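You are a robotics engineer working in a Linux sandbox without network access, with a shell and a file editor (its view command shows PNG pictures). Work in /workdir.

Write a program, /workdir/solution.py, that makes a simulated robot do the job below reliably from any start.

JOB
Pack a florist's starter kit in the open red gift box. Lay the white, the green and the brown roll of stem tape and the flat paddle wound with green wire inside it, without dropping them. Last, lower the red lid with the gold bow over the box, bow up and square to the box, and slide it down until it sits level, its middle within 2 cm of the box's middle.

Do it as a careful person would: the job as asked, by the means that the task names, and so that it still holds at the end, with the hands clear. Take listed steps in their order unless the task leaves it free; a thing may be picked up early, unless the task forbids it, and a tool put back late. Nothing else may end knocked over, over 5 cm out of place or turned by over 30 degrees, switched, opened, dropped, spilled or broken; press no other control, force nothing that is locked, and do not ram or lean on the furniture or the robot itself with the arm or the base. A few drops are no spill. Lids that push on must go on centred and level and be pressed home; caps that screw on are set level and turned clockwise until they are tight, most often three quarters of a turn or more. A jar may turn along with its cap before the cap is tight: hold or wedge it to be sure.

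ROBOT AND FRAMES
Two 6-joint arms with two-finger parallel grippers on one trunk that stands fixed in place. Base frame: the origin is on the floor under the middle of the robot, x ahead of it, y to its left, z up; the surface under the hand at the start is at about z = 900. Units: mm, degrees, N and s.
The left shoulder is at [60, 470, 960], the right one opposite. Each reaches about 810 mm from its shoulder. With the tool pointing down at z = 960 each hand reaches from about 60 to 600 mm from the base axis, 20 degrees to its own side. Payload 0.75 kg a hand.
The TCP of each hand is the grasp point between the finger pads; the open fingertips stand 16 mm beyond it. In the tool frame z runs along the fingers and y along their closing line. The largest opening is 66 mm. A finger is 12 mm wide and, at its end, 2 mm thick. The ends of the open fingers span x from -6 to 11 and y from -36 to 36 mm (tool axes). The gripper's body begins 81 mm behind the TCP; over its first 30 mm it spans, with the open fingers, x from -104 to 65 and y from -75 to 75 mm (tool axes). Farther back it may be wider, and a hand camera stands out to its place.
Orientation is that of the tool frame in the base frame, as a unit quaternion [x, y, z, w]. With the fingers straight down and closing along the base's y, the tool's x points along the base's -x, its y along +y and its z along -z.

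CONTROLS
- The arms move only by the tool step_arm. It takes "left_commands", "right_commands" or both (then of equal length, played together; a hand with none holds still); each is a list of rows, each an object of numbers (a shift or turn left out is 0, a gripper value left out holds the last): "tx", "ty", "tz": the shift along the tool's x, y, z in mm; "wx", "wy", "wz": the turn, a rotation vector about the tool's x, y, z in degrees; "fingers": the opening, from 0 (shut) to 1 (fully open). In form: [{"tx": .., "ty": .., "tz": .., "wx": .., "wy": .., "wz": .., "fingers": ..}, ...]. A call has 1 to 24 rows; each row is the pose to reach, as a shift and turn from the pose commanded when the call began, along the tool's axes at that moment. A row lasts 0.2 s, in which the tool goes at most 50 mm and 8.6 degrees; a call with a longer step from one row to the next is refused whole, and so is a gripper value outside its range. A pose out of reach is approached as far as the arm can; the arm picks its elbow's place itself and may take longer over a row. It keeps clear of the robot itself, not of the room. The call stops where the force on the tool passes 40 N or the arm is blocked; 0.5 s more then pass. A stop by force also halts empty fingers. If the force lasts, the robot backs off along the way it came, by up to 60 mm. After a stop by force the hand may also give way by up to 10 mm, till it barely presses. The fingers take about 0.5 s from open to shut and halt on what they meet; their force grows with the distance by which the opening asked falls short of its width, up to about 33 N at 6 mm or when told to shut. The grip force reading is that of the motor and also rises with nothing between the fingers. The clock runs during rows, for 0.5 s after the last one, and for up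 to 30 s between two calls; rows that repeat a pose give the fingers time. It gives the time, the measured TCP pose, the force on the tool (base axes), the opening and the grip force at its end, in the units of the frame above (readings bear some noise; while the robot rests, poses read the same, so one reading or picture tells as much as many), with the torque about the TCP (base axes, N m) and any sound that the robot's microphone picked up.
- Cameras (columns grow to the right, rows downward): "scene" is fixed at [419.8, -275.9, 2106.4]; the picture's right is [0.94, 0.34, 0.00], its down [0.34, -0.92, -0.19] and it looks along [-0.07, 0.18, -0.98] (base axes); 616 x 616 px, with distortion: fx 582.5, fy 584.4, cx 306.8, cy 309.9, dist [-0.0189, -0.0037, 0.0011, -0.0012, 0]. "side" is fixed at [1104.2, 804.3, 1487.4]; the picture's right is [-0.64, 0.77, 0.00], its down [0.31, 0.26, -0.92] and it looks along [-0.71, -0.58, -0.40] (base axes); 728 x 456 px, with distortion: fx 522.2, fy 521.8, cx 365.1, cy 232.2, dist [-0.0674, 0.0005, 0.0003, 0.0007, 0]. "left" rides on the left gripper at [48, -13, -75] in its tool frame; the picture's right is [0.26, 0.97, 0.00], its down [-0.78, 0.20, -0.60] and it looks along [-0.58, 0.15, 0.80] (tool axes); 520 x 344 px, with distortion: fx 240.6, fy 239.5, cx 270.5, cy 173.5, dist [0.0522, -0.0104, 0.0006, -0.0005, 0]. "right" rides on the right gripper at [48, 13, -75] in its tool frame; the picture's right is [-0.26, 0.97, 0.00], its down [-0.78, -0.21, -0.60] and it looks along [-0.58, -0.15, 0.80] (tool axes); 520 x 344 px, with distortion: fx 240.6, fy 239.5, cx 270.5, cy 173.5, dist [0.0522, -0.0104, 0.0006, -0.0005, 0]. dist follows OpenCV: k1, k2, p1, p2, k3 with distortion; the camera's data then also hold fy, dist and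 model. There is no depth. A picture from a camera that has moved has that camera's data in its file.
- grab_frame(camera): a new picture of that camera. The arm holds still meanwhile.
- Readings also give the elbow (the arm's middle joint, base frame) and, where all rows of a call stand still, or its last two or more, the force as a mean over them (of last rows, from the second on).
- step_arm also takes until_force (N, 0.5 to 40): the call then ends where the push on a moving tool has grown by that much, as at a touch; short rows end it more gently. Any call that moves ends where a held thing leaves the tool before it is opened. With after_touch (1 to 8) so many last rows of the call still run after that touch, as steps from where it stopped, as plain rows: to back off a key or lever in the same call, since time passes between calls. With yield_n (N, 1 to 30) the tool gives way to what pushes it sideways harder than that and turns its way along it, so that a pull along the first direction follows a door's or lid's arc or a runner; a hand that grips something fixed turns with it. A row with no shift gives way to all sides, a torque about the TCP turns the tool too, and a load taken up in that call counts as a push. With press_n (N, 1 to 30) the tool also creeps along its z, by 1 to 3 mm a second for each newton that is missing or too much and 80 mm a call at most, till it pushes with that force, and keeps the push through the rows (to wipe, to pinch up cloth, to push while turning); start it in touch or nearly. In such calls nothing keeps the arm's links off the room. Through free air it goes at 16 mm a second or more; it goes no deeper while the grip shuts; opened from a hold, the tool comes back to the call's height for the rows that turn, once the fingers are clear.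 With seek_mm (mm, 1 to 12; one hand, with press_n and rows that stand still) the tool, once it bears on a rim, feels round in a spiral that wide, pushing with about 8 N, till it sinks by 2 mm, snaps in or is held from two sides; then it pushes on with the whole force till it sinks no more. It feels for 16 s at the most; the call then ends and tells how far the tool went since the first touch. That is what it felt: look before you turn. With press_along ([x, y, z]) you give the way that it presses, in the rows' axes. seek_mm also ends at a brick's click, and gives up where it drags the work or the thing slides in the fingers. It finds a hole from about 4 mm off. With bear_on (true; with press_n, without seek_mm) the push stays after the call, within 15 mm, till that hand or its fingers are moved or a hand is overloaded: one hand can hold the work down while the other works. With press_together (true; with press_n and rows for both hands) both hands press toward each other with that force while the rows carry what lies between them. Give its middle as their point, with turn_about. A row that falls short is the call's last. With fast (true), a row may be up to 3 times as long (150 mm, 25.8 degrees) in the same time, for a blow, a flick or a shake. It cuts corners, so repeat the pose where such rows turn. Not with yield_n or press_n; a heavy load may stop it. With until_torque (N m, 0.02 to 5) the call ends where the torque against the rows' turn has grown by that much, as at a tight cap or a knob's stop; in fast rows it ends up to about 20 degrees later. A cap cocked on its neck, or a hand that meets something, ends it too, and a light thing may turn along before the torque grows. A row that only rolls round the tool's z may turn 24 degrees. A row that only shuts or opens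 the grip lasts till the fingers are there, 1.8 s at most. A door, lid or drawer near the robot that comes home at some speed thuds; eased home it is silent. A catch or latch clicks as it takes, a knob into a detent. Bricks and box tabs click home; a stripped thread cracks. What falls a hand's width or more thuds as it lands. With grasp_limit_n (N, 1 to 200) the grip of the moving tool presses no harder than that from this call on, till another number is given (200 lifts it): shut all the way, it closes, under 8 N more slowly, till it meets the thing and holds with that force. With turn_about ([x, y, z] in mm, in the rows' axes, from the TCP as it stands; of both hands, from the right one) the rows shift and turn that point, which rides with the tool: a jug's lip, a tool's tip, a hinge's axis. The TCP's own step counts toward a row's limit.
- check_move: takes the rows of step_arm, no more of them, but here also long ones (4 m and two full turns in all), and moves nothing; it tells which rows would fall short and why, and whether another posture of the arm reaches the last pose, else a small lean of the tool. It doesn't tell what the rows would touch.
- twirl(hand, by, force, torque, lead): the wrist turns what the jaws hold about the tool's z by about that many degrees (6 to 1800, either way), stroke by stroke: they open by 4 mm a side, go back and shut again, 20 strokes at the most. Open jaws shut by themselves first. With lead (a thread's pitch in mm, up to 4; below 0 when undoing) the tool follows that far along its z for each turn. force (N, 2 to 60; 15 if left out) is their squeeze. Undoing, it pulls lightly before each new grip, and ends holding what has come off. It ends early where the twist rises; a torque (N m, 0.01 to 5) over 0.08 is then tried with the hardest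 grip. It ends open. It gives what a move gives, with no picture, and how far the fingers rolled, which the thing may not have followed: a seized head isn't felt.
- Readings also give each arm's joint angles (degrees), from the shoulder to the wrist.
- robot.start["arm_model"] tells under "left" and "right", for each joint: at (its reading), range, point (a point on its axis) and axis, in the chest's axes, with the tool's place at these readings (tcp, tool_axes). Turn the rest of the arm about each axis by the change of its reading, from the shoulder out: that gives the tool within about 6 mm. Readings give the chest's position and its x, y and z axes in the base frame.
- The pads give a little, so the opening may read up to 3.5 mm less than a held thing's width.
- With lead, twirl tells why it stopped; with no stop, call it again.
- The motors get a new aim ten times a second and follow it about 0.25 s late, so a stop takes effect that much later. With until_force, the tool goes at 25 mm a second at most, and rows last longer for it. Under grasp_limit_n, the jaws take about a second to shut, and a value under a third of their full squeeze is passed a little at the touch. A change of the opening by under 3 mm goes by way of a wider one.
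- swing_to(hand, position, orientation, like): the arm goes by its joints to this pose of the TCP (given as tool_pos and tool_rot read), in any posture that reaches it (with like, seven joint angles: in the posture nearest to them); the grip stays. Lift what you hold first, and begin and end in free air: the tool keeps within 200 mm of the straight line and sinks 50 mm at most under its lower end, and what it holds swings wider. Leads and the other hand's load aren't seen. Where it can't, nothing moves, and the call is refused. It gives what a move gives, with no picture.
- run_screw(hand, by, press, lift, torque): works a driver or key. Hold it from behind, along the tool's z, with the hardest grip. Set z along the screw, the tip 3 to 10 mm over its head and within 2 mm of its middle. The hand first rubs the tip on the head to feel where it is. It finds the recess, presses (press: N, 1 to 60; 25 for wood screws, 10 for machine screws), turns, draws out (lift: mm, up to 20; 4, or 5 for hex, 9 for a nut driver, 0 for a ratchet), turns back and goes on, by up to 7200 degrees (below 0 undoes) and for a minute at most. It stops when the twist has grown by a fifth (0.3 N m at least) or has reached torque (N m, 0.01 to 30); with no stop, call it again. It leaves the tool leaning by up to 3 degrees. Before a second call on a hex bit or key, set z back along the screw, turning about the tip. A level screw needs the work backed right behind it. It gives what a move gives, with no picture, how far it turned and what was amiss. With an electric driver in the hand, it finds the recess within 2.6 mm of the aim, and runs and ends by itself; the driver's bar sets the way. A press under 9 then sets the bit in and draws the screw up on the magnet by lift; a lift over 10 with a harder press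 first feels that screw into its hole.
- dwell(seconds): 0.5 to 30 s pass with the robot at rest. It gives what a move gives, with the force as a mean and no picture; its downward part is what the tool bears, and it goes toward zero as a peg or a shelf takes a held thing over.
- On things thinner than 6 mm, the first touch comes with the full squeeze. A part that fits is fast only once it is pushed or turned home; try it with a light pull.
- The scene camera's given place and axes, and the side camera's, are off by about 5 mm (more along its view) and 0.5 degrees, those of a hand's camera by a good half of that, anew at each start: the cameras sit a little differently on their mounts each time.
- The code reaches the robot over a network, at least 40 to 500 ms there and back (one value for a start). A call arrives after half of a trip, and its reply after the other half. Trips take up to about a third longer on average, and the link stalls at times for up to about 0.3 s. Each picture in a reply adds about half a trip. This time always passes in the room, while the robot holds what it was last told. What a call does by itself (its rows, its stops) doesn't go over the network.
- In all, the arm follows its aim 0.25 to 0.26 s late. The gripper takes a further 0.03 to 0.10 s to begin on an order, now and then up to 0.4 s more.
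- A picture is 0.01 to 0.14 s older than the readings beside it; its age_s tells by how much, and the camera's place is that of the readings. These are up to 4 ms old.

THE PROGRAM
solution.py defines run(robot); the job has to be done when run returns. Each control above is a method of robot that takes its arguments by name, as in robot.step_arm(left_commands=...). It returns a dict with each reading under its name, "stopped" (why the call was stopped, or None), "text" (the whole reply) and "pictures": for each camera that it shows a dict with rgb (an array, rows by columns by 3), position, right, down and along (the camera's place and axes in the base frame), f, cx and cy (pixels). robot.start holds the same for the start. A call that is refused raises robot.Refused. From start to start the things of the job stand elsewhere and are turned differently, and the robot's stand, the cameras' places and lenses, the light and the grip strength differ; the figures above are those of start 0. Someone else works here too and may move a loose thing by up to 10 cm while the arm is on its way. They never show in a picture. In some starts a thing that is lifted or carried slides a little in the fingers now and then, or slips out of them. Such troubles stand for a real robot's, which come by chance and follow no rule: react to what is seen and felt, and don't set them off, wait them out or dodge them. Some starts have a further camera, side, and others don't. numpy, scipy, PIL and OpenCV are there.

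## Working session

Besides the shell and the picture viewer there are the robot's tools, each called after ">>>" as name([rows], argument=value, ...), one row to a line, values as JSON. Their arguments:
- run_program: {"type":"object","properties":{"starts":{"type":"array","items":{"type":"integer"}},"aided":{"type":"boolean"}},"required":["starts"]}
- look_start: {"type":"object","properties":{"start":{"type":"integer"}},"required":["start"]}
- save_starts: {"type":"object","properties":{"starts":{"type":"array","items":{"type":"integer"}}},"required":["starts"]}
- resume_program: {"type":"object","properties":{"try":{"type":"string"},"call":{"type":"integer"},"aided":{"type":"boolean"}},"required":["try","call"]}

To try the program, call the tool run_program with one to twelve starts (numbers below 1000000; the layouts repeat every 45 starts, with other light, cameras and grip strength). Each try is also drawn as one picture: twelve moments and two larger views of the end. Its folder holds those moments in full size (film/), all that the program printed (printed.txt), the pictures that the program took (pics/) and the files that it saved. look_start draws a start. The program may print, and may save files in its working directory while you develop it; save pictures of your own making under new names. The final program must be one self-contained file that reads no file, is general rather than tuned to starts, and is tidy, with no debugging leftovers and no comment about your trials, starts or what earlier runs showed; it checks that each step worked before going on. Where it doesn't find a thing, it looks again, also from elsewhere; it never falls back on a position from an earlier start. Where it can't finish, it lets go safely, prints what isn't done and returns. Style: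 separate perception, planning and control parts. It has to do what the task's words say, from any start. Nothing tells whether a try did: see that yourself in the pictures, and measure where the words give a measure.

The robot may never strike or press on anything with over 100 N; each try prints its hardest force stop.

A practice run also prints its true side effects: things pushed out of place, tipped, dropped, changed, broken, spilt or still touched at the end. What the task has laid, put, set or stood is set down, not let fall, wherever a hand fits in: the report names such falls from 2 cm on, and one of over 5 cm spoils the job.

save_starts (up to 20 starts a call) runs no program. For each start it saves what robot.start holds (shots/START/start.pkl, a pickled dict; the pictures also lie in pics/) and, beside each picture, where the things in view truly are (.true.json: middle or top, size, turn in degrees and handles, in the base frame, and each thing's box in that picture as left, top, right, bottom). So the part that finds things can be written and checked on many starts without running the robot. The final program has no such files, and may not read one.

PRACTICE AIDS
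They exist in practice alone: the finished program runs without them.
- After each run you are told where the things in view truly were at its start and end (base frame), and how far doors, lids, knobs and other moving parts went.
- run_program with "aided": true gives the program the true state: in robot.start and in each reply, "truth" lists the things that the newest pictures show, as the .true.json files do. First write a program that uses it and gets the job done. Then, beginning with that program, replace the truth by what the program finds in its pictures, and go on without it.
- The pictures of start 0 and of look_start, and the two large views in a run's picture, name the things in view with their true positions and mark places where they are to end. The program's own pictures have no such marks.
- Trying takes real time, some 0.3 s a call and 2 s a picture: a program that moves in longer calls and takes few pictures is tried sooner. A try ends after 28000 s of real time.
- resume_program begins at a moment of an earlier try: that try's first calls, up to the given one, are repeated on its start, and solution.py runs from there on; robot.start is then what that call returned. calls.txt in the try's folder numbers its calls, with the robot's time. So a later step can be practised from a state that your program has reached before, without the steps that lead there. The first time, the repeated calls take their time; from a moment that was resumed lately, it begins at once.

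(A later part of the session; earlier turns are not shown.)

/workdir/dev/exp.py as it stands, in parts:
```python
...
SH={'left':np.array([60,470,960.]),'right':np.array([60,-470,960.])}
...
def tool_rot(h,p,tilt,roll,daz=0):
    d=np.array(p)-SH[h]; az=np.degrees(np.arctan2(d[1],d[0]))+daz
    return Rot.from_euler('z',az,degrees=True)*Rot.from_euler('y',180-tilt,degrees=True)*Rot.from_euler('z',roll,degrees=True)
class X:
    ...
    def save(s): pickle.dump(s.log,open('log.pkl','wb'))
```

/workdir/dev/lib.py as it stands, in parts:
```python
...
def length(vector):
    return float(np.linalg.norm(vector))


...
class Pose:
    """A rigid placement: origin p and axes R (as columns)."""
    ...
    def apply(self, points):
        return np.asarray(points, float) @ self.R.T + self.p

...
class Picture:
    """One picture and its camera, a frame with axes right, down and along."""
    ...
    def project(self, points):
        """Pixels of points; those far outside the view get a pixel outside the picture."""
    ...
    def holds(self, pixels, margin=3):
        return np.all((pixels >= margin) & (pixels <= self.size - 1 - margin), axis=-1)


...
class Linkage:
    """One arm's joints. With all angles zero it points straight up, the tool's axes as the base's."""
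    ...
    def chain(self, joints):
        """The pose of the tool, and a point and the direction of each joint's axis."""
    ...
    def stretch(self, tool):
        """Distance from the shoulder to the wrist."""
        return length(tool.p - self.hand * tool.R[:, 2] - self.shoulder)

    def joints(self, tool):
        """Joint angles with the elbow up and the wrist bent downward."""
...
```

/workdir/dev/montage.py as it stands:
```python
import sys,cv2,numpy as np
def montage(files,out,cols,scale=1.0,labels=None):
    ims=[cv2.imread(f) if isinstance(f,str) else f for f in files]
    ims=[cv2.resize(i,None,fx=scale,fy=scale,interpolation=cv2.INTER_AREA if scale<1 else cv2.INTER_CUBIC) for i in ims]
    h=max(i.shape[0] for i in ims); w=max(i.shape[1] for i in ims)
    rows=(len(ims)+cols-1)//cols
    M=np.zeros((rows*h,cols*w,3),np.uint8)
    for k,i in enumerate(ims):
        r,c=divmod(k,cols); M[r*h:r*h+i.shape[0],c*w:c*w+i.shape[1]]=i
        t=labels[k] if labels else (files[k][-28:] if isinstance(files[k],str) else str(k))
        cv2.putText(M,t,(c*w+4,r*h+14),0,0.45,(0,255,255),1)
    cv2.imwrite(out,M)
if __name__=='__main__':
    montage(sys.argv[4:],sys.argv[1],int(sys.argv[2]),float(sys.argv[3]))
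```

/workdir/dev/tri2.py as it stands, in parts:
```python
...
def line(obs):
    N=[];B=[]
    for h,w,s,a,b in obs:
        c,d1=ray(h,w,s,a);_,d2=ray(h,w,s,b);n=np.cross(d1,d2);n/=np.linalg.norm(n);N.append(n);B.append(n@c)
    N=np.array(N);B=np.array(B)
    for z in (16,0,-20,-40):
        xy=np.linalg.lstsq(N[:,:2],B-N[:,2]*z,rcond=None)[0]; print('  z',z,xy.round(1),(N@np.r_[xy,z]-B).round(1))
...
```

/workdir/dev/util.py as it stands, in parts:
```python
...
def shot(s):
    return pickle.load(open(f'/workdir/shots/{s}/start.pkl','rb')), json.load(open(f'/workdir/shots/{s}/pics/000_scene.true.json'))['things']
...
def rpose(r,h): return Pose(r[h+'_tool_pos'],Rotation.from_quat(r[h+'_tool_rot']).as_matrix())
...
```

```bash
cd /workdir; cat dev/t4.py dev/t5.py dev/t6.py; cat runs/006_start7/out.txt | cut -c1-200 | head -50
```

```text
from dims import *
names='R H core ring pl pw ph pr wl ww wz wt bh bH lh lH lr rib kx ky kH kr lc la lb lz lw lt'.split()
x=np.array([33,13,12.5,2, 42,25,18,5,60,22,9,1.5, 80,72, 84,30,2,9, 8,9,52,5, 26,22,10,11,9,0.])
def P_(x): return dict(zip(names,x))
def roll(c):
    def b(x):
        p=P_(x);t=p['H'];return [disc(p['R'],(0,t),c),disc(p['core']+p['ring'],(t,t+.05),'core',16),disc(p['core'],(t,t+.1),'hole',16)]
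    return b
def paddle(x):
    p=P_(x);z=(p['wz']-p['wt'],p['wz']+p['wt'])
    return [block(both(p['pl']),both(p['pw']),(0,p['ph']),'wire',p['pr']),block((p['pl'],p['wl']),both(p['ww']),z,'wood'),block((-p['wl'],-p['pl']),both(p['ww']),z,'wood')]
def box(x):
    p=P_(x);h=p['bh'];S=[block(both(h-2.5),both(h-2.5),(0,3.5),'lining')]
    for i,o,m in ((h-.6,h,'red'),(h-2.5,h-.6,'lining')):
        for sd in (-1,1): S+= [block((sd*i,sd*o),both(o),(0,p['bH']),m),block(both(o),(sd*i,sd*o),(0,p['bH']),m)]
    return S
def lid(x):
    p=P_(x);t=p['lH'];h=p['lh'];w=p['rib']
    return [block(both(h),both(h),(0,t),'red',p['lr']),block(both(w),both(h+.4),(t,t+.4),'gold')]+[block(both(w),(sd*h,sd*(h+.4)),(0,t),'gold') for sd in (-1,1)]
def bow(x):
    p=P_(x);A=np.arange(12)*np.pi/6
    return [block(both(p['kx']),both(p['ky']),(30,p['kH']),'gold',p['kr'])]+[Solid([(sd*(p['lc']+p['la']*np.cos(a)),y,30+p['lz']+p['lb']*np.sin(a)+p['lt']*np.cos(a)) for a in A for y in both(p['lw'])],'gold') for sd in (-1,1)]
builds=dict(white=roll('white'),green=roll('green'),brown=roll('brown'),paddle=paddle,box=box,lid=lid,bow=bow)
def bodies(s):
    B=truth_bodies(shot(s)[1]); B['lid'].solids=lid(x); B['bow']=Frame(Pose.level(0,0,0,9),B['lid'],bow(x),name='bow')
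    sp={b:[.4,.4,0,0,0,.4] for b in B.values()}; sp[B['bow']]=[0,0,0,0,0,8]; return B,sp
P=[];tags=[]
for s in range(0,30,2):
    d,_=shot(s);B,sp=bodies(s); pics=[Picture(d['pictures'][c]) for c in ('scene','side')]
    for pic in pics: Fitter([pic],B.values(),B.values(),{pic.camera:[5,5,5,.5,.5,.5]}).search(12); sp[pic.camera]=[5,5,5,.5,.5,.5]
    P.append(Fitter(pics,B.values(),B.values(),sp));tags.append(s)
for e in pickle.load(open('/workdir/dev/D.pkl','rb')):
    if e[5]<0.7 or e[6]<200: continue
    B,sp=bodies(e[0]); hand,cam,F=handframes(e[8],e[1],e[9],e[10]); hand.pose=e[4]; sp[hand]=[5,5,5,2,2,2]
    P.append(Fitter([Picture(e[9],cam)],B.values(),list(B.values())+F,sp));tags.append(e[0])
print(len(P))
x=solve_dims(P,builds,x,np.full(len(x),2.),names,5,reach=(5,4,3,3,3))
by=[(t,round([b for b in f.bodies if b.name=='bow'][0].pose.yaw,1)) for f,t in zip(P,tags)]; print([(a,float(b)) for a,b in by[:15]]); print([float(b) for a,b in by[15:]])
sc=[(f.refine((3,)).due[[b for b in f.bodies if b.name=='bow'][0]],i) for i,f in enumerate(P)]
ims=[]
for _,i in sorted(sc)[::-1][:12]:
    f=P[i]; L=[b for b in f.bodies if b.name=='bow']; ims.append(draw(f.pictures[-1],L,f.bodies,2.6,(480,340)))
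montage(ims,'/workdir/v/a.png',4)
from util import *
D=pickle.load(open('/workdir/dev/D.pkl','rb'))
d=shot(0)[0]
for h in ('left','right'):
    K=Linkage(d,h); print(K.shoulder,K.upper,K.fore,K.hand,K.joints(rpose(d,h)),d[h+'_joint angles'], rpose(d,h).step_to(K.chain(K.joints(rpose(d,h)))[0]))
for s in (2,3,7,14):
  for h in ('left','right'):
    K=Linkage(shot(s)[0],h); E=[e for e in D if e[0]==s and e[1]==h and e[5]>0.7 and e[7][:3].max()<1.6]
    A=[];y=[];W=[];dq=[]
    for e in E:
        q=K.joints(e[3]); T,P,X=K.chain(q)
        J=np.vstack([np.radians(np.cross(X,T.p-P)).T,X.T])
        M=np.zeros((6,6));M[:3,:3]=T.R;M[3:,3:]=T.R
        lever=[(T.p-P[j])@np.cross(UP,X[j]) for j in range(6)]
        A.append(np.c_[J,J[:,1]*lever[1]/500,J[:,2]*lever[2]/500,J[:,4]*lever[4]/200,M,np.eye(6)]); y.append(e[3].step_to(e[4])); W.append(1/np.hypot(e[7],[.5,.5,.5,.15,.15,.15])); dq.append(np.linalg.solve(J,y[-1]))
    A=np.concatenate(A);y=np.concatenate(y);W=np.concatenate(W)
    print(s,h,len(E),'mean dq',np.mean(dq,0),'sd',np.std(dq,0))
    for name,sig in (('joints',[2]*6+[1e-3]*15),('j+sag',[2]*9+[1e-3]*12),('j+sag+tool',[2]*9+[1,1,1,.3,.3,.3]+[1e-3]*6),('all',[2]*9+[3,3,3,2,2,2]+[5,5,5,1,1,1])):
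        x=np.linalg.solve((A*W[:,None]**2).T@A+np.diag(np.array(sig,float)**-2),(A*W[:,None]**2).T@y); r=(y-A@x).reshape(-1,6)
        print('   ',name.ljust(10),'rms',np.sqrt((r**2).mean(0)),x[:15].round(1) if name=='j+sag+tool' else '')
from util import *
import matplotlib; matplotlib.use('Agg'); import matplotlib.pyplot as plt
fig,ax=plt.subplots(4,6,figsize=(19,10))
for i,s in enumerate((2,3,7,14)):
    L=pickle.load(open(f'/workdir/runs/004_start{s}/log.pkl','rb'))
    for h,c in (('left','r'),('right','b')):
        K=Linkage(L[0][1],h); prev=rpose(L[0][1],h)
        for t,r,e in L:
            if t!='go' or e[0]!=h: continue
            if 'out of reach' in r['text']: break
            cmd=Pose(e[1],Rotation.from_quat(e[2]).as_matrix()); qc=K.joints(cmd); qm=K.joints(rpose(r,h))
            st=prev.step_to(cmd); n=max(1,length(st[:3])/35,length(st[3:])/7.5)
            if length(st[:3])<1: continue
            back=K.joints(cmd.nudged(-st*min(1,2/n)))
            for j in range(6): ax[i,j].plot(np.clip(qc[j]-back[j],-8,8),qm[j]-qc[j],c+'.')
            prev=cmd
for a in ax.ravel(): a.grid()
plt.tight_layout(); plt.savefig('/workdir/v/a.png',dpi=80)
[  0.0   0.0  20.0] err [-5.4  0.3 -1.2 -0.2  1.0  0.2] lag10 [ 0.7 -4.8  6.8 -1.0  7.8 -1.4] tau10 [  1.3  19.6  59.5   1.1  41.1   0.1] F [-17.9   0.2  -4.8]  
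[ 0.0  0.0  0.0] err [ 0.0  0.3  5.1 -0.0 -0.1  0.1] lag10 [ 0.3 -1.8 -6.9  0.2  8.0 -1.0] tau10 [ -5.7 -29.5 -25.1  -1.6  -5.3  -0.1] F [ 2.2 -1.1  6.4]  
[  0.0   0.0 -10.0] err [-0.2  0.3  4.6 -0.0 -0.1  0.1] lag10 [ 0.3 -2.3 -5.2  0.2  6.8 -1.0] tau10 [ -0.9 -34.3 -28.6  -0.1  -5.6  -0.1] F [ 2.3 -0.2  7.4]  
[  0.0   0.0 -13.0] err [ 0.8  0.5  3.6 -0.0 -0.1  0.2] lag10 [ 0.4 -0.0 -6.7  0.4  6.1 -2.1] tau10 [  1.8 -31.5 -29.3   1.0  -7.2   0.4] F [ 3.4  0.4  6.9]  
[  0.0   0.0 -16.0] err [ 0.8  0.2  4.0 -0.0 -0.1  0.1] lag10 [ 0.1 -0.2 -7.2  0.2  6.7 -1.1] tau10 [  4.7 -30.8 -26.6   1.0  -5.5  -0.5] F [ 2.5  0.8  6.7]  
[  0.0   0.0 -19.0] err [ 0.6  0.3  4.1 -0.0 -0.1  0.1] lag10 [ 0.3 -0.8 -6.6  0.2  6.7 -1.0] tau10 [  2.2 -27.6 -24.8   0.4  -5.3  -0.1] F [ 2.7  0.4  6.1]  
[  0.0   0.0 -22.0] err [ 0.6  0.4  4.2 -0.0 -0.1  0.1] lag10 [ 0.4 -0.9 -6.6  0.1  6.8 -0.8] tau10 [  0.5 -30.7 -29.7   0.1  -7.8   0.4] F [ 3.8  0.2  6.7]  
[  0.0   0.0 -25.0] err [ 1.2  0.0  4.9 -0.0 -0.1  0.2] lag10 [-0.2 -0.0 -9.3  0.7  8.6 -2.9] tau10 [  6.1 -29.6 -26.8   1.7  -5.9   0.2] F [ 3.0  1.2  6.5]  
[  0.0   0.0 -28.0] err [ 0.9  0.2  5.0 -0.0 -0.1  0.2] lag10 [ 0.0 -0.7 -8.4  0.6  8.5 -2.6] tau10 [  5.3 -27.7 -24.2   1.6  -4.8   0.1] F [ 2.5  1.0  6.1]  
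[  0.0   0.0 -31.0] err [-0.2 -0.1  4.3 -0.0  0.0  0.2] lag10 [-0.3 -2.1 -5.3  0.8  7.8 -3.0] tau10 [  2.5 -30.0 -19.3   0.7  -0.6   0.1] F [-0.1  0.5  6.4]  slow
[  0.0   0.0 -34.0] err [ 0.6 -0.1  5.4 -0.1 -0.1  0.1] lag10 [ 0.3 -1.7 -7.8 -1.2  8.8 -0.4] tau10 [  1.1 -33.3 -28.9   0.3  -6.3   0.3] F [ 2.8  0.3  7.1]  slow
[  0.0   0.0 -37.0] err [ 0.4 -0.1  4.5 -0.1 -0.2  0.1] lag10 [ 0.3 -2.3 -4.7 -1.3  5.2 -0.4] tau10 [ -4.5 -32.7 -31.1  -1.1  -8.0   0.2] F [ 3.8 -0.8  7.0]  slow
[  0.0   1.0 -37.0] err [ 0.3 -1.1  4.2 -0.1 -0.1  0.1] lag10 [-1.0 -1.8 -5.3 -0.6  6.3 -1.9] tau10 [ -0.4 -31.6 -28.1   0.2  -6.5   0.1] F [ 2.9 -0.1  6.7]  
[  0.0   2.0 -37.0] err [ 0.3 -1.1  3.3 -0.1 -0.1  0.1] lag10 [-1.0 -1.4 -4.1 -0.6  4.8 -1.9] tau10 [ -9.7 -22.0 -14.4  -2.3  -1.0   0.2] F [ 0.0 -1.8  4.6]  
[  0.0   3.0 -37.0] err [ 0.3 -2.0  3.1 -0.0  0.0  0.2] lag10 [-2.7 -0.7 -5.1  2.1  6.2 -6.1] tau10 [ -5.6 -20.7  -1.7  -1.1   6.5   0.0] F [-4.8 -1.1  4.0]  
[  0.0   4.0 -37.0] err [ 0.3 -1.9  2.9 -0.0  0.0  0.2] lag10 [-2.6 -0.6 -4.9  2.1  5.9 -5.9] tau10 [ -4.6 -17.8  -5.5  -0.7   2.5   0.2] F [-2.6 -0.9  3.4]  
[  0.0   5.0 -37.0] err [ 0.0 -1.5  2.7 -0.0  0.0  0.2] lag10 [-2.1 -1.1 -3.7  1.8  5.2 -5.3] tau10 [-11.2 -20.2 -12.9  -2.4  -0.4   0.3] F [-0.1 -2.1  4.3]  
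[  0.0   6.0 -37.0] err [ 0.2 -1.2  2.5 -0.0  0.0  0.1] lag10 [-1.6 -0.6 -4.1  1.2  5.1 -3.4] tau10 [  0.7 -12.9  -2.6   0.9   2.9   0.3] F [-2.4  0.1  2.5]  
[  2.0   6.0 -37.0] err [-1.7 -0.9  0.1 -0.1  0.3  0.1] lag10 [-0.7 -1.8  1.7 -0.7  2.9 -1.6] tau10 [-9.3 12.5 57.7 -2.2 34.8  0.2] F [-19.5  -1.9  -3.0]  
[  4.0   6.0 -37.0] err [-1.2 -0.7 -0.2 -0.0  0.2  0.1] lag10 [-1.0 -1.3  1.9  0.9  1.2 -2.5] tau10 [-5.5 17.2 59.0 -0.8 33.4  0.3] F [-19.0  -1.2  -4.1]  
[  6.0   6.0 -37.0] err [-1.5 -0.7 -0.2 -0.0  0.3  0.2] lag10 [-1.1 -1.3  1.5  1.3  2.6 -4.0] tau10 [-1.6 18.8 60.4  0.1 34.3  0.2] F [-19.2  -0.5  -4.3]  
[  4.0   6.0 -37.0] err [ 0.5 -0.7 -0.2 -0.0  0.3  0.2] lag10 [-1.1  2.6 -4.6  1.3  4.9 -4.0] tau10 [-6.7 -9.8  3.7 -1.5  6.1  0.0] F [-4.1 -1.3  1.8]  
[  2.0   6.0 -37.0] err [ 1.0 -0.8 -2.1 -0.0  0.6  0.2] lag10 [-1.3  6.3 -7.6  1.4  7.5 -4.3] tau10 [-11.0 -21.1 -33.3  -2.6 -13.6   0.1] F [ 8.0 -2.0  4.8]  
[  0.0   6.0 -37.0] err [ 1.3 -0.7 -5.8 -0.1  0.9  0.1] lag10 [-0.6 10.0 -6.8 -0.7  5.6 -1.4] tau10 [ -5.4 -14.7 -39.3  -1.0 -20.1   0.2] F [12.0 -0.9  3.5]  
[ -2.0   6.0 -37.0] err [  0.7  -0.6 -10.4  -0.0   1.5   0.2] lag10 [-1.0 14.3 -6.1  1.4  6.4 -4.0] tau10 [ -5.0 -14.1 -47.2  -1.2 -25.6   0.1] F [15.2 -0.8  3.3]  
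[  0.0   0.0 -60.0] err [ 0.1  0.3  4.7 -0.1 -0.1  0.3] lag10 [ 0.1 -2.9 -4.5  1.0  6.8 -4.0] tau10 [ 10.7 -32.5 -28.9   2.6  -6.7  -0.1] F [ 3.1  2.0  6.8]  
[  0.0   0.0 -70.0] err [ 0.6  0.4  5.8 -0.1 -0.2  0.3] lag10 [ 0.2 -3.5 -5.6  0.9  7.2 -3.8] tau10 [  4.4 -32.8 -29.0   0.7  -6.7  -0.3] F [ 3.1  0.8  6.8]  
[  0.0   0.0 -75.0] err [ 0.4  0.4  5.2 -0.1 -0.1  0.3] lag10 [ 0.2 -3.1 -5.4  0.9  7.8 -3.9] tau10 [ -0.1 -31.7 -27.7  -0.4  -6.4  -0.1] F [ 2.9  0.0  6.5]  
[  0.0   0.0 -80.0] err [ 0.3  0.2  5.4 -0.1 -0.1  0.3] lag10 [-0.1 -3.5 -5.1  1.1  7.9 -4.2] tau10 [  2.0 -35.4 -31.6   0.1  -7.7  -0.1] F [ 3.5  0.4  7.2]  
[  0.0   0.0 -85.0] err [-0.1  0.2  6.1 -0.1 -0.1  0.3] lag10 [-0.1 -4.8 -4.4  1.1  8.6 -4.2] tau10 [  1.4 -34.2 -30.0   0.0  -6.9  -0.0] F [ 3.2  0.3  7.0]  
[  0.0   0.0 -90.0] err [ 0.4  0.2  7.5 -0.1 -0.1  0.3] lag10 [-0.1 -5.1 -6.9  1.1 11.3 -4.3] tau10 [  6.6 -42.5 -29.9   2.3  -4.0   0.2] F [ 1.2  1.2  8.8]  
[  0.0   0.0 -95.0] err [ 0.8  0.1 12.2 -0.2 -0.3  0.3] lag10 [ 0.3 -9.0 -9.6 -0.7 15.6 -2.8] tau10 [  1.4 -68.3 -37.1   0.4  -0.6  -1.1] F [-2.5 -0.1 14.1]  
[   0.0    0.0 -100.0] err [ 2.1  0.4 17.0 -0.2 -0.7  0.4] lag10 [  0.5 -12.1 -13.4  -0.5  18.9  -3.9] tau10 [   5.2 -103.9  -59.0    1.4   -4.7   -1.8] F [-3.2  0.4 20.8]  
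[   0.0    0.0 -105.0] err [ 2.1  0.3 21.8 -0.2 -1.3  0.5] lag10 [  0.3 -19.1  -9.7   0.1  15.2  -5.6] tau10 [   1.6 -117.0  -70.7    1.5   -8.8   -1.1] F [-2.2 -0.2 23.2]  
[   0.0    0.0 -110.0] err [ 2.3  0.2 26.6 -0.2 -1.8  0.5] lag10 [  0.2 -24.8  -8.8   0.2  15.4  -5.9] tau10 [   0.8 -141.6  -71.8    2.0   -2.4   -1.2] F [-8.0 -0.5 28.4]  
[   0.0    0.0 -120.0] err [ 2.5  0.3 37.1 -0.4 -2.7  0.7] lag10 [  0.5 -37.0  -8.0  -0.9  18.4  -7.2] tau10 [ -1.7 -10.6  -0.4  -0.1   2.4  -0.7] F [-2.6 -0.6  2.1] stopped in row 2 (right hand): the
[  0.0   0.0 -40.0] err [ -2.0   0.4 -17.2  -0.0   1.8   0.2] lag10 [ 0.3 15.0  5.3  0.4 -2.1 -2.3] tau10 [  2.8  40.1  22.4   2.0   0.1   0.4] F [ 1.4  0.5 -8.2]  
[  0.0   0.0 -60.0] err [-0.4 -0.1 -2.8 -0.0  0.4  0.1] lag10 [-0.2  3.0 -0.3  0.5  1.4 -1.6] tau10 [ -2.8 -15.7 -42.5  -0.0 -21.7   0.4] F [12.7 -0.5  3.1]  
[   0.0    0.0 -120.0] err [ 0.8  0.2 37.3  0.1 -0.4 -0.1] lag10 [ -0.1 -30.3 -26.6   1.4  52.8   0.3] tau10 [ 4.5 19.0 39.0  0.4 17.5 -0.4] F [-10.5   0.8  -3.5] stopped in row 14 (right hand): the f
[   0.0    0.0 -100.0] err [ 0.2  0.1 17.4  0.3  0.0 -0.2] lag10 [ -0.6 -12.6 -15.5   2.9  28.5   0.0] tau10 [-0.9 17.0 38.9  0.2 18.5  0.5] F [-10.9  -0.1  -3.0]  zero
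[  0.0   0.0 -50.0] err [ 0.3 -0.6 -1.4  0.1  1.8 -0.1] lag10 [ -1.1  10.9 -19.6   1.7  27.0  -0.8] tau10 [-0.8 46.6 29.0  0.3  2.6 -0.0] F [ 0.6 -0.2 -9.3]  up50
[  0.0   0.0 -60.0] err [ 3.0  0.4 10.5  0.1  1.0 -0.1] lag10 [  0.1   4.8 -31.4   1.1  36.5   0.8] tau10 [ -7.6 -13.3 -50.5  -1.7 -28.5   0.1] F [16.8 -1.4  3.0]  down10
```

```bash
cd /workdir; cat > solution.py <<'EOF'
import sys; sys.path.insert(0,'/workdir/dev')
from exp import *
from util import Linkage,Pose,rpose,turn,length
import io,contextlib
def run(robot):
    x=X(robot); rng=np.random.default_rng(int(robot.start['pictures']['scene']['f']))
    for h,sg in (('right',1),('left',-1)):
        K=Linkage(robot.start,h)
        def go(p,R,**k):
            with contextlib.redirect_stdout(io.StringIO()): return x.go(h,p,R,**k)
        for site in range(4):
            az=np.radians(rng.uniform(10,50))*sg; tilt=[0,20,45,10][site]; want=[450,570,560,540][site]; roll=rng.uniform(-60,60)
            d=500
            for it in range(20):
                p0=SH[h]+[d*np.cos(az),d*np.sin(az),100]; R=tool_rot(h,p0,tilt,roll); d+=want-K.stretch(Pose(p0,R.as_matrix()))
            go(p0+[0,0,15],R); p=p0.copy(); go(p,R)
            for k in range(14):
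                for it in range(100):
                    v=rng.normal(size=3); v*=rng.choice([3,6,12,25,40])/length(v); q=p+v
                    if q[2]>1050 and length(q-p0)<50 and K.stretch(Pose(q,R.as_matrix()))<585: break
                else: q=p0.copy()
                p=q; r=go(p,R,step=rng.choice([4,10,30]))
                if r['stopped']: print('stopped',r['stopped'])
        p=SH[h]+[240,0,200]; go(p,tool_rot(h,p,0,0))
    x.save()
EOF
```

```text
(no output)
```

>>> run_program(starts=[1,4,9], aided=true)

```text
start 1: the program ran to its end; ended at 192 s after 130 calls; force stops 0; side effects: none; picture: runs/007_start1/film.png
truly, at the start (base frame, mm): stem tape middle [499.0, 326.0, 906.0], turned -126.0 degrees; gift box top [561.0, 67.0, 904.0], turned 17.0 degrees; stem tape middle [372.0, 395.0, 906.0], turned -158.0 degrees; stem tape middle [343.0, 185.0, 906.0], turned -154.0 degrees; paddle of florist wire middle [319.0, -61.0, 909.0], turned 35.0 degrees; box lid middle [567.0, -188.0, 926.0], turned -21.0 degrees; gift box middle [561.0, 67.0, 936.0], turned 17.0 degrees
truly, at the end (base frame, mm): stem tape middle [499.0, 326.0, 906.0], turned -126.0 degrees; gift box top [561.0, 67.0, 904.0], turned 17.0 degrees; stem tape middle [372.0, 395.0, 906.0], turned -158.0 degrees; stem tape middle [343.0, 185.0, 906.0], turned -154.0 degrees; paddle of florist wire middle [319.0, -61.0, 909.0], turned 35.0 degrees; box lid middle [567.0, -188.0, 926.0], turned -21.0 degrees; gift box middle [561.0, 67.0, 936.0], turned 17.0 degrees

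start 4: the program ran to its end; ended at 149 s after 130 calls; force stops 0; side effects: none; picture: runs/007_start4/film.png
truly, at the start (base frame, mm): stem tape middle [577.0, 186.0, 906.0], turned 143.0 degrees; gift box top [525.0, -15.0, 904.0], turned -100.0 degrees; stem tape middle [431.0, 239.0, 906.0], turned -140.0 degrees; stem tape middle [310.0, 32.0, 906.0], turned 73.0 degrees; paddle of florist wire middle [315.0, -186.0, 909.0], turned 48.0 degrees; box lid middle [489.0, -298.0, 926.0], turned -82.0 degrees; gift box middle [525.0, -15.0, 936.0], turned -100.0 degrees
truly, at the end (base frame, mm): stem tape middle [577.0, 186.0, 906.0], turned 143.0 degrees; gift box top [525.0, -15.0, 904.0], turned -100.0 degrees; stem tape middle [431.0, 239.0, 906.0], turned -140.0 degrees; stem tape middle [310.0, 32.0, 906.0], turned 73.0 degrees; paddle of florist wire middle [315.0, -186.0, 909.0], turned 48.0 degrees; box lid middle [489.0, -298.0, 926.0], turned -82.0 degrees; gift box middle [525.0, -15.0, 936.0], turned -100.0 degrees

start 9: the program ran to its end; ended at 152 s after 130 calls; force stops 0; side effects: none; picture: runs/007_start9/film.png
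truly, at the start (base frame, mm): stem tape middle [529.0, 304.0, 906.0], turned 119.0 degrees; gift box top [547.0, 83.0, 904.0], turned -79.0 degrees; stem tape middle [393.0, 255.0, 906.0], turned 7.0 degrees; stem tape middle [307.0, 120.0, 906.0], turned 6.0 degrees; paddle of florist wire middle [313.0, -69.0, 909.0], turned 71.0 degrees; box lid middle [506.0, -159.0, 926.0], turned 68.0 degrees; gift box middle [547.0, 83.0, 936.0], turned -79.0 degrees
truly, at the end (base frame, mm): stem tape middle [529.0, 304.0, 906.0], turned 119.0 degrees; gift box top [547.0, 83.0, 904.0], turned -79.0 degrees; stem tape middle [393.0, 255.0, 906.0], turned 7.0 degrees; stem tape middle [307.0, 120.0, 906.0], turned 6.0 degrees; paddle of florist wire middle [313.0, -69.0, 909.0], turned 71.0 degrees; box lid middle [506.0, -159.0, 926.0], turned 68.0 degrees; gift box middle [547.0, 83.0, 936.0], turned -79.0 degrees
```

```bash
cd /workdir; cat > dev/t7.py <<'EOF'
from util import *
# scatter of lag vs motion per joint
W,H=300,230
M=np.full((H*6,W*6,3),255,np.uint8)
row=0
data={}
for s in (1,4,9):
    L=pickle.load(open(f'/workdir/runs/007_start{s}/log.pkl','rb'))
    for h in ('right','left'):
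        K=Linkage(L[0][1],h); qp=K.joints(rpose(L[0][1],h)); qmp=qp; D=[]
        for t,r,e in L:
            if t!='go' or e[0]!=h: continue
            qc=K.joints(Pose(e[1],Rotation.from_quat(e[2]).as_matrix())); qm=K.joints(rpose(r,h))
            T,P,X=K.chain(qm)
            D.append((qc,qm,qc-qp,qm-qmp,K.stretch(T),P[:,2],np.linalg.norm(P[:,:2]-P[0,:2],axis=1),length(T.p[:2]-P[0,:2]))); qp,qmp=qc,qm
        data[s,h]=D
        for j in range(6):
            x0,y0=j*W,row*H
            for g in range(-3,4): cv2.line(M,(x0,y0+H//2-g*35),(x0+W-8,y0+H//2-g*35),(0,0,0) if g==0 else (220,220,220))
            cv2.line(M,(x0+W//2,y0),(x0+W//2,y0+H),(0,0,0))
            for i,d in enumerate(D[:-1]):
                c=[(255,0,0),(0,160,0),(0,0,255),(200,0,200)][min(i//16,3)]
                cv2.circle(M,(int(x0+W//2+np.clip(d[3][j],-5,5)*28),int(y0+H//2-np.clip(d[0][j]-d[1][j],-3.2,3.2)*35)),3,c,-1)
            cv2.putText(M,f'{s} {h} j{j}',(x0+3,y0+14),0,.45,(0,0,0))
        row+=1
cv2.imwrite('/workdir/v/a.png',M); pickle.dump(data,open('/workdir/dev/lag.pkl','wb'))
EOF
python3 dev/t7.py
```

```text
(no output)
```

View /workdir/v/a.png

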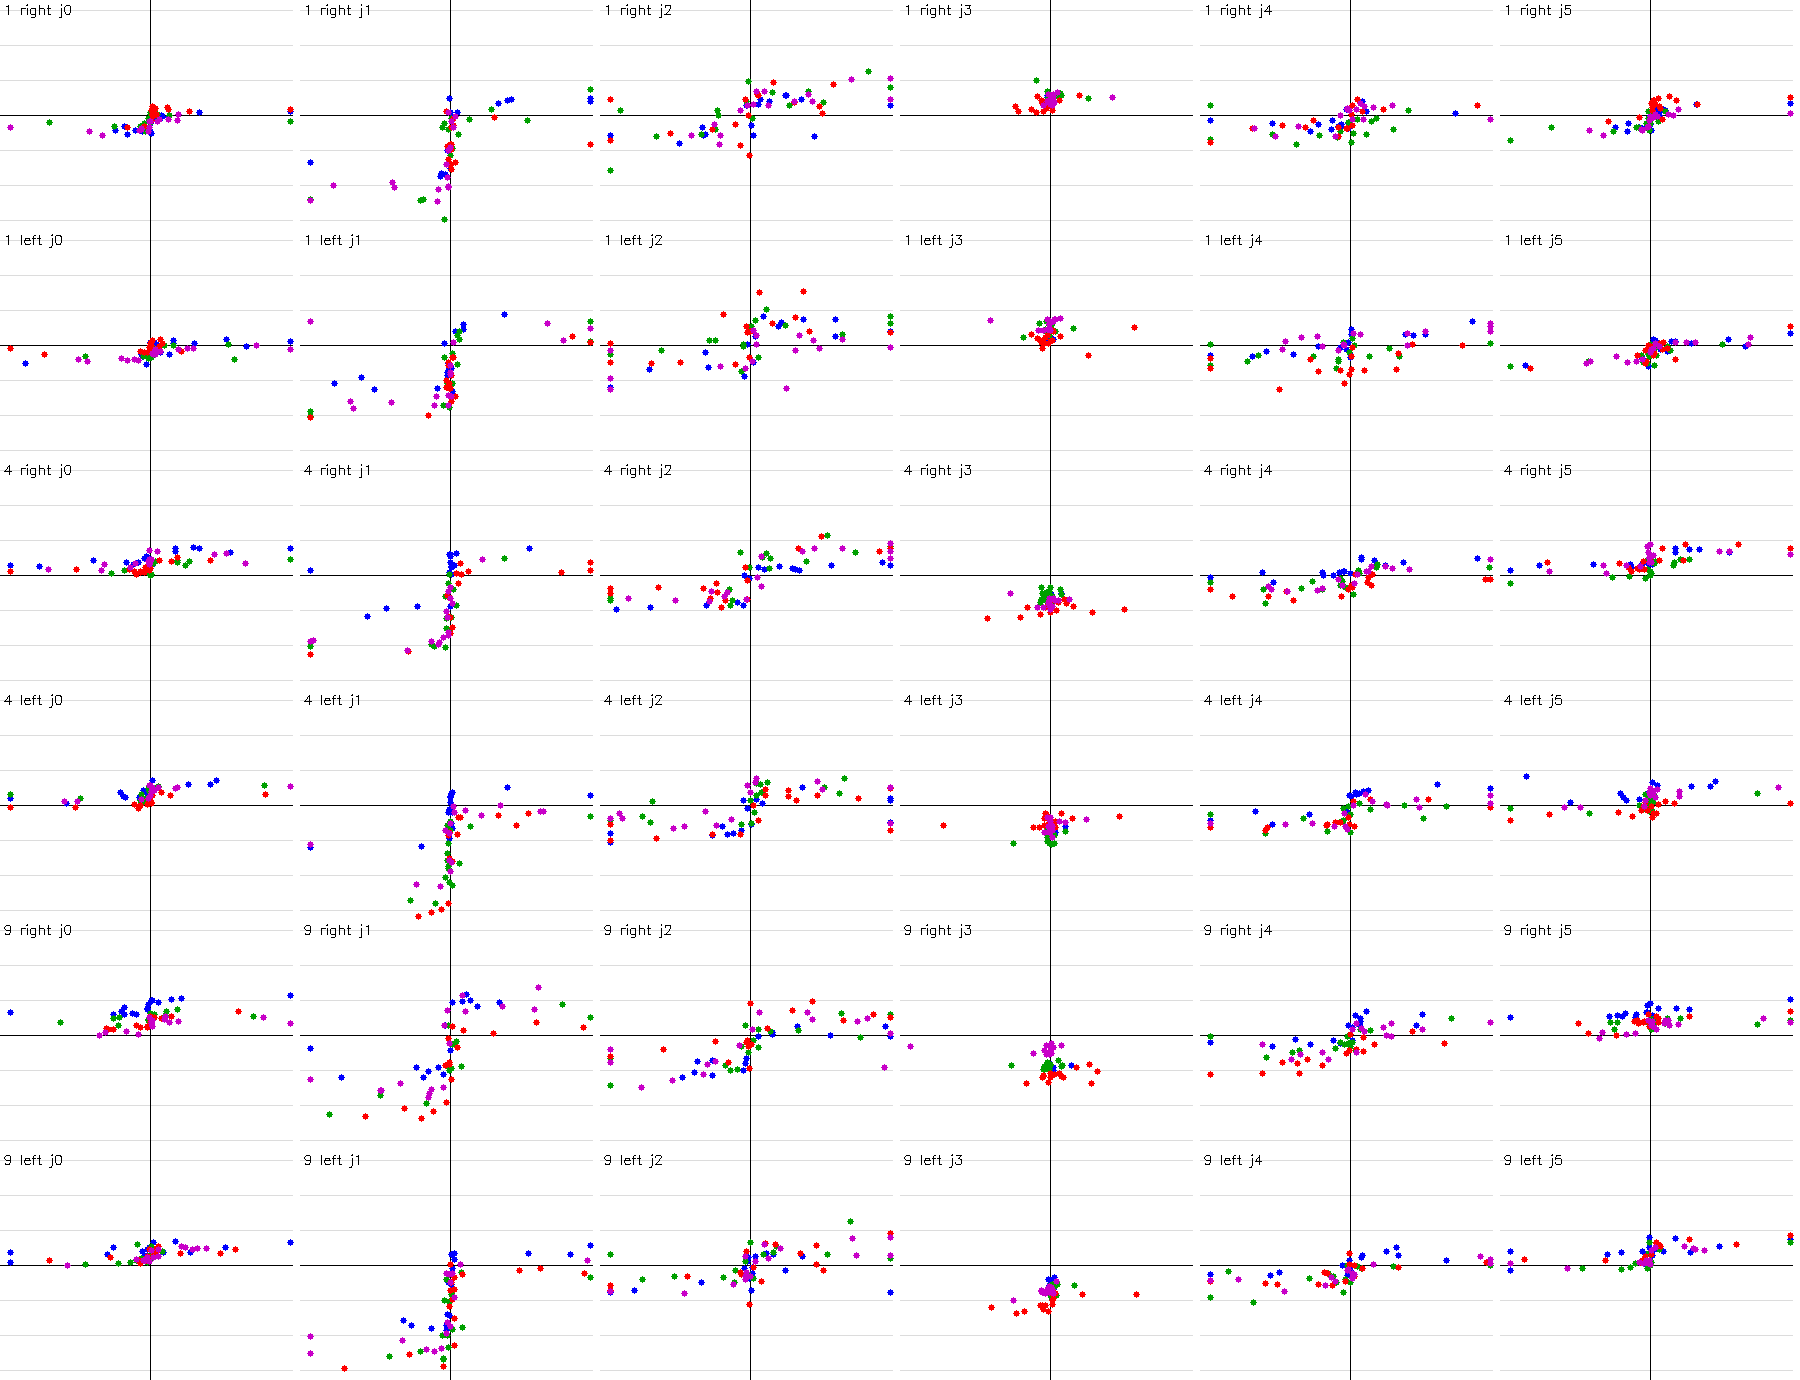

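```bash
cd /workdir; cat > dev/t8.py <<'EOF'
from util import *
data=pickle.load(open('/workdir/dev/lag.pkl','rb'))
for k,D in data.items():
    for site in range(4):
        E=D[site*16+1:site*16+16]
        lag=np.array([d[0]-d[1] for d in E]); mv=np.array([d[3] for d in E])
        w=[]
        for j in range(6):
            a=lag[mv[:,j]>0.25,j]; b=lag[mv[:,j]<-0.25,j]
            w.append(np.median(a)-np.median(b) if len(a) and len(b) else np.nan)
        print(k,site,'elbow r %.0f wrist r %.0f tcp r %.0f'%(E[0][6][2],E[0][6][4],E[0][7]),np.array(w),'range j1 %.2f %.2f'%(lag[:,1].min(),lag[:,1].max()))
EOF
python3 dev/t8.py 2>/dev/null
```

```text
(1, 'right') 0 elbow r 35 wrist r 335 tcp r 336 [0.41 2.08 1.02  nan 0.4  0.51] range j1 -1.76 0.46
(1, 'right') 1 elbow r 199 wrist r 494 tcp r 560 [0.31 2.29 0.87  nan 0.46 0.32] range j1 -2.98 0.16
(1, 'right') 2 elbow r 211 wrist r 511 tcp r 650 [0.52  nan 1.09 0.2  0.59 0.43] range j1 -1.56 0.09
(1, 'right') 3 elbow r 164 wrist r 463 tcp r 491 [0.33  nan 1.03  nan 0.62 0.43] range j1 -2.47 0.06
(1, 'left') 0 elbow r 40 wrist r 340 tcp r 337 [0.37 1.83 1.32  nan 0.5  0.43] range j1 -1.32 0.87
(1, 'left') 1 elbow r 199 wrist r 495 tcp r 561 [0.31 2.13 0.74 0.25 0.25 0.36] range j1 -2.04 0.40
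(1, 'left') 2 elbow r 207 wrist r 506 tcp r 647 [0.22 2.3  1.2  0.24 0.49 0.43] range j1 -2.06 0.25
(1, 'left') 3 elbow r 153 wrist r 451 tcp r 485 [0.33 2.1  0.81 0.34 0.33 0.54] range j1 -1.80 0.61
(4, 'right') 0 elbow r 35 wrist r 335 tcp r 336 [0.38 1.73 1.11  nan 0.39 0.46] range j1 -1.17 0.77
(4, 'right') 1 elbow r 200 wrist r 495 tcp r 562 [0.29 2.52 1.28 0.2  0.56 0.47] range j1 -2.06 0.47
(4, 'right') 2 elbow r 207 wrist r 506 tcp r 647 [0.31 2.3  1.2  0.36 0.47 0.56] range j1 -2.26 0.32
(4, 'right') 3 elbow r 162 wrist r 461 tcp r 490 [0.41 2.36 1.31 0.23 0.54 0.43] range j1 -2.15 0.44
(4, 'left') 0 elbow r 34 wrist r 334 tcp r 335 [0.38 1.72 0.97  nan 0.67 0.4 ] range j1 -1.22 0.51
(4, 'left') 1 elbow r 204 wrist r 499 tcp r 562 [0.36 1.64 0.96 0.34 0.43 0.45] range j1 -2.81 -0.47
(4, 'left') 2 elbow r 209 wrist r 509 tcp r 647 [0.34 2.71 1.13 0.32 0.71 0.3 ] range j1 -3.18 -0.30
(4, 'left') 3 elbow r 160 wrist r 459 tcp r 488 [0.39 2.12 0.91  nan 0.59 0.47] range j1 -2.32 -0.00
(9, 'right') 0 elbow r 38 wrist r 338 tcp r 335 [0.43 1.98 1.13  nan 0.67 0.21] range j1 -1.22 1.15
(9, 'right') 1 elbow r 201 wrist r 496 tcp r 561 [0.16 1.92 1.13 0.02 0.61 0.02] range j1 -2.28 0.86
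(9, 'right') 2 elbow r 207 wrist r 507 tcp r 647 [0.32 2.34 1.04 0.23 0.6  0.12] range j1 -2.40 0.34
(9, 'right') 3 elbow r 160 wrist r 459 tcp r 487 [0.42 2.39 1.26 0.24 0.7  0.34] range j1 -1.78 1.37
(9, 'left') 0 elbow r 34 wrist r 334 tcp r 335 [0.13 2.05 0.99  nan 0.48 0.16] range j1 -1.89 0.34
(9, 'left') 1 elbow r 204 wrist r 500 tcp r 563 [0.32 1.47 0.69  nan 0.32 0.51] range j1 -2.70 -0.21
(9, 'left') 2 elbow r 209 wrist r 508 tcp r 648 [0.25 2.62 0.88 0.36 0.53 0.46] range j1 -2.97 0.00
(9, 'left') 3 elbow r 164 wrist r 463 tcp r 489 [0.39 2.44 1.12  nan 0.6  0.47] range j1 -2.47 0.12
```

```bash
cd /workdir; python3 dev/t5.py | grep -v "^\[" | cut -c1-190
```

```text
2 left 13 mean dq [ 0.21 -0.56  1.01 -0.24 -0.65  0.72] sd [0.18 0.46 0.91 0.32 0.51 0.4 ]
    joints     rms [0.93 0.65 0.64 0.18 0.14 0.18] 
    j+sag      rms [0.92 0.63 0.58 0.17 0.15 0.18] 
    j+sag+tool rms [0.79 0.57 0.55 0.14 0.15 0.18] [ 0.1 -0.4  1.  -0.2 -0.2  0.6 -0.   0.7 -0.2  0.1  0.2  1.2 -0.1 -0.1  0. ]
    all        rms [0.58 0.48 0.5  0.15 0.11 0.12] 
2 right 12 mean dq [ 1.11 -1.1   1.46 -1.87 -2.24 -1.49] sd [0.21 0.52 1.05 0.36 0.79 0.31]
    joints     rms [1.16 0.95 1.75 0.26 0.28 0.17] 
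    j+sag      rms [1.12 1.06 1.27 0.27 0.3  0.17] 
    j+sag+tool rms [0.83 0.94 1.24 0.26 0.28 0.18] [ 1.1 -1.8  1.8 -1.8 -2.1 -1.6 -0.9  0.9  0.1  0.7  0.7 -0.3 -0.  -0.1 -0. ]
    all        rms [0.83 0.51 1.14 0.23 0.25 0.13] 
3 left 14 mean dq [ 1.68  0.05  0.09 -2.19  2.77  5.06] sd [0.18 2.59 5.06 0.44 2.62 0.58]
    joints     rms [1.28 1.41 1.21 0.28 0.35 0.25] 
    j+sag      rms [1.12 1.49 0.57 0.31 0.35 0.25] 
    j+sag+tool rms [0.96 1.15 0.49 0.26 0.4  0.23] [ 1.5  2.3 -2.8 -1.8  3.8  4.5  1.3 -1.4  0.1  1.2  0.7  0.7  0.2 -0.1  0.1]
    all        rms [0.64 0.75 0.41 0.1  0.14 0.14] 
3 right 12 mean dq [ 0.01  0.31 -0.41 -0.22  0.54  3.08] sd [0.39 0.26 0.45 0.65 0.35 0.46]
    joints     rms [0.98 1.07 0.8  0.52 0.29 0.18] 
    j+sag      rms [0.88 1.08 0.72 0.51 0.31 0.18] 
    j+sag+tool rms [0.9  1.04 0.73 0.41 0.24 0.15] [ 0.1  0.6 -1.  -0.4  0.6  3.   0.4 -0.8  0.1  0.1 -0.1  0.  -0.3 -0.1  0.1]
    all        rms [0.9  1.01 0.77 0.36 0.22 0.14] 
7 left 10 mean dq [   0.4   294.68 -595.71   49.91  257.86  161.17] sd [   0.16  887.27 1791.88  154.04  779.2   485.01]
    joints     rms [0.71 0.59 0.75 0.17 0.27 0.07] 
    j+sag      rms [0.61 0.53 0.49 0.21 0.25 0.07] 
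    j+sag+tool rms [0.52 0.45 0.42 0.16 0.21 0.07] [ 0.4 -1.5  1.4 -1.6 -1.3 -0.3 -0.5  0.2  0.4  0.3 -0.2  0.9 -0.1 -0.  -0. ]
    all        rms [0.78 0.28 0.44 0.09 0.19 0.06] 
7 right 14 mean dq [ 1.15 -0.33  0.32 -2.13 -0.89  3.5 ] sd [0.23 0.33 0.65 0.53 0.53 0.57]
    joints     rms [1.03 1.14 1.08 0.26 0.23 0.14] 
    j+sag      rms [1.02 1.17 1.05 0.26 0.23 0.14] 
    j+sag+tool rms [0.8  0.86 1.01 0.16 0.16 0.11] [ 1.  -0.2  0.4 -1.9 -0.8  3.2 -0.   0.4 -0.1  0.8  0.5 -0.4  0.3 -0.2  0.1]
    all        rms [0.73 0.72 1.02 0.17 0.13 0.1 ] 
14 left 13 mean dq [ 0.58  0.09  0.08 -0.64  0.56 -1.76] sd [0.12 0.48 0.95 0.23 0.69 0.2 ]
    joints     rms [0.74 0.53 0.63 0.18 0.22 0.07] 
    j+sag      rms [0.71 0.56 0.4  0.18 0.22 0.07] 
    j+sag+tool rms [0.69 0.52 0.45 0.14 0.2  0.09] [ 0.6  0.3 -0.3 -0.7  0.7 -1.7  0.4 -0.7  0.2 -0.1  0.1  1.  -0.2 -0.  -0. ]
    all        rms [0.53 0.22 0.37 0.11 0.18 0.07] 
14 right 13 mean dq [-0.6   0.23 -0.55  1.11  0.8  -1.72] sd [0.22 0.27 0.53 0.33 0.4  0.38]
    joints     rms [0.9  0.56 0.66 0.17 0.27 0.14] 
    j+sag      rms [0.82 0.51 0.4  0.19 0.23 0.15] 
    j+sag+tool rms [0.76 0.48 0.47 0.15 0.21 0.15] [-0.6  0.6 -1.   1.1  0.6 -1.6  0.5 -0.9  0.1  0.3  0.1 -0.3 -0.1 -0.1 -0. ]
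    all        rms [0.53 0.31 0.41 0.13 0.21 0.13] 
```

```bash
cd /workdir; cat > dev/t9.py <<'EOF'
from util import *
ims=[]
for s,h in ((0,'left'),(2,'left'),(9,'left'),(11,'left'),(4,'left'),(16,'right'),(12,'left'),(7,'left')):
    d,t=shot(s); pic=Picture(d['pictures']['side']); T=rpose(d,h)
    c=pic.project(T.apply([0,0,-70])); z=4
    if not pic.holds(c,20): continue
    im=cv2.resize(np.clip((pic.rgb[...,::-1]/255)**0.6*255,0,255).astype(np.uint8),None,fx=z,fy=z,interpolation=cv2.INTER_CUBIC)
    C=np.array(list(itertools.product((-104,65),(-75,75),(-81,-111))),float); P=(pic.project(T.apply(C))+.5)*z
    for i in range(8):
        for j in range(i):
            if (C[i]!=C[j]).sum()==1: cv2.line(im,tuple(P[i].astype(int)),tuple(P[j].astype(int)),(0,255,255),1)
    cv2.circle(im,tuple(((pic.project(np.array(d['pictures'][h]['position']))+.5)*z).astype(int)),4,(0,0,255),-1)
    x,y=np.maximum(c*z-[260,260],0).astype(int); ims.append(im[y:y+520,x:x+520])
montage(ims[:6],'/workdir/v/a.png',3)
EOF
python3 dev/t9.py
```

```text
(no output)
```

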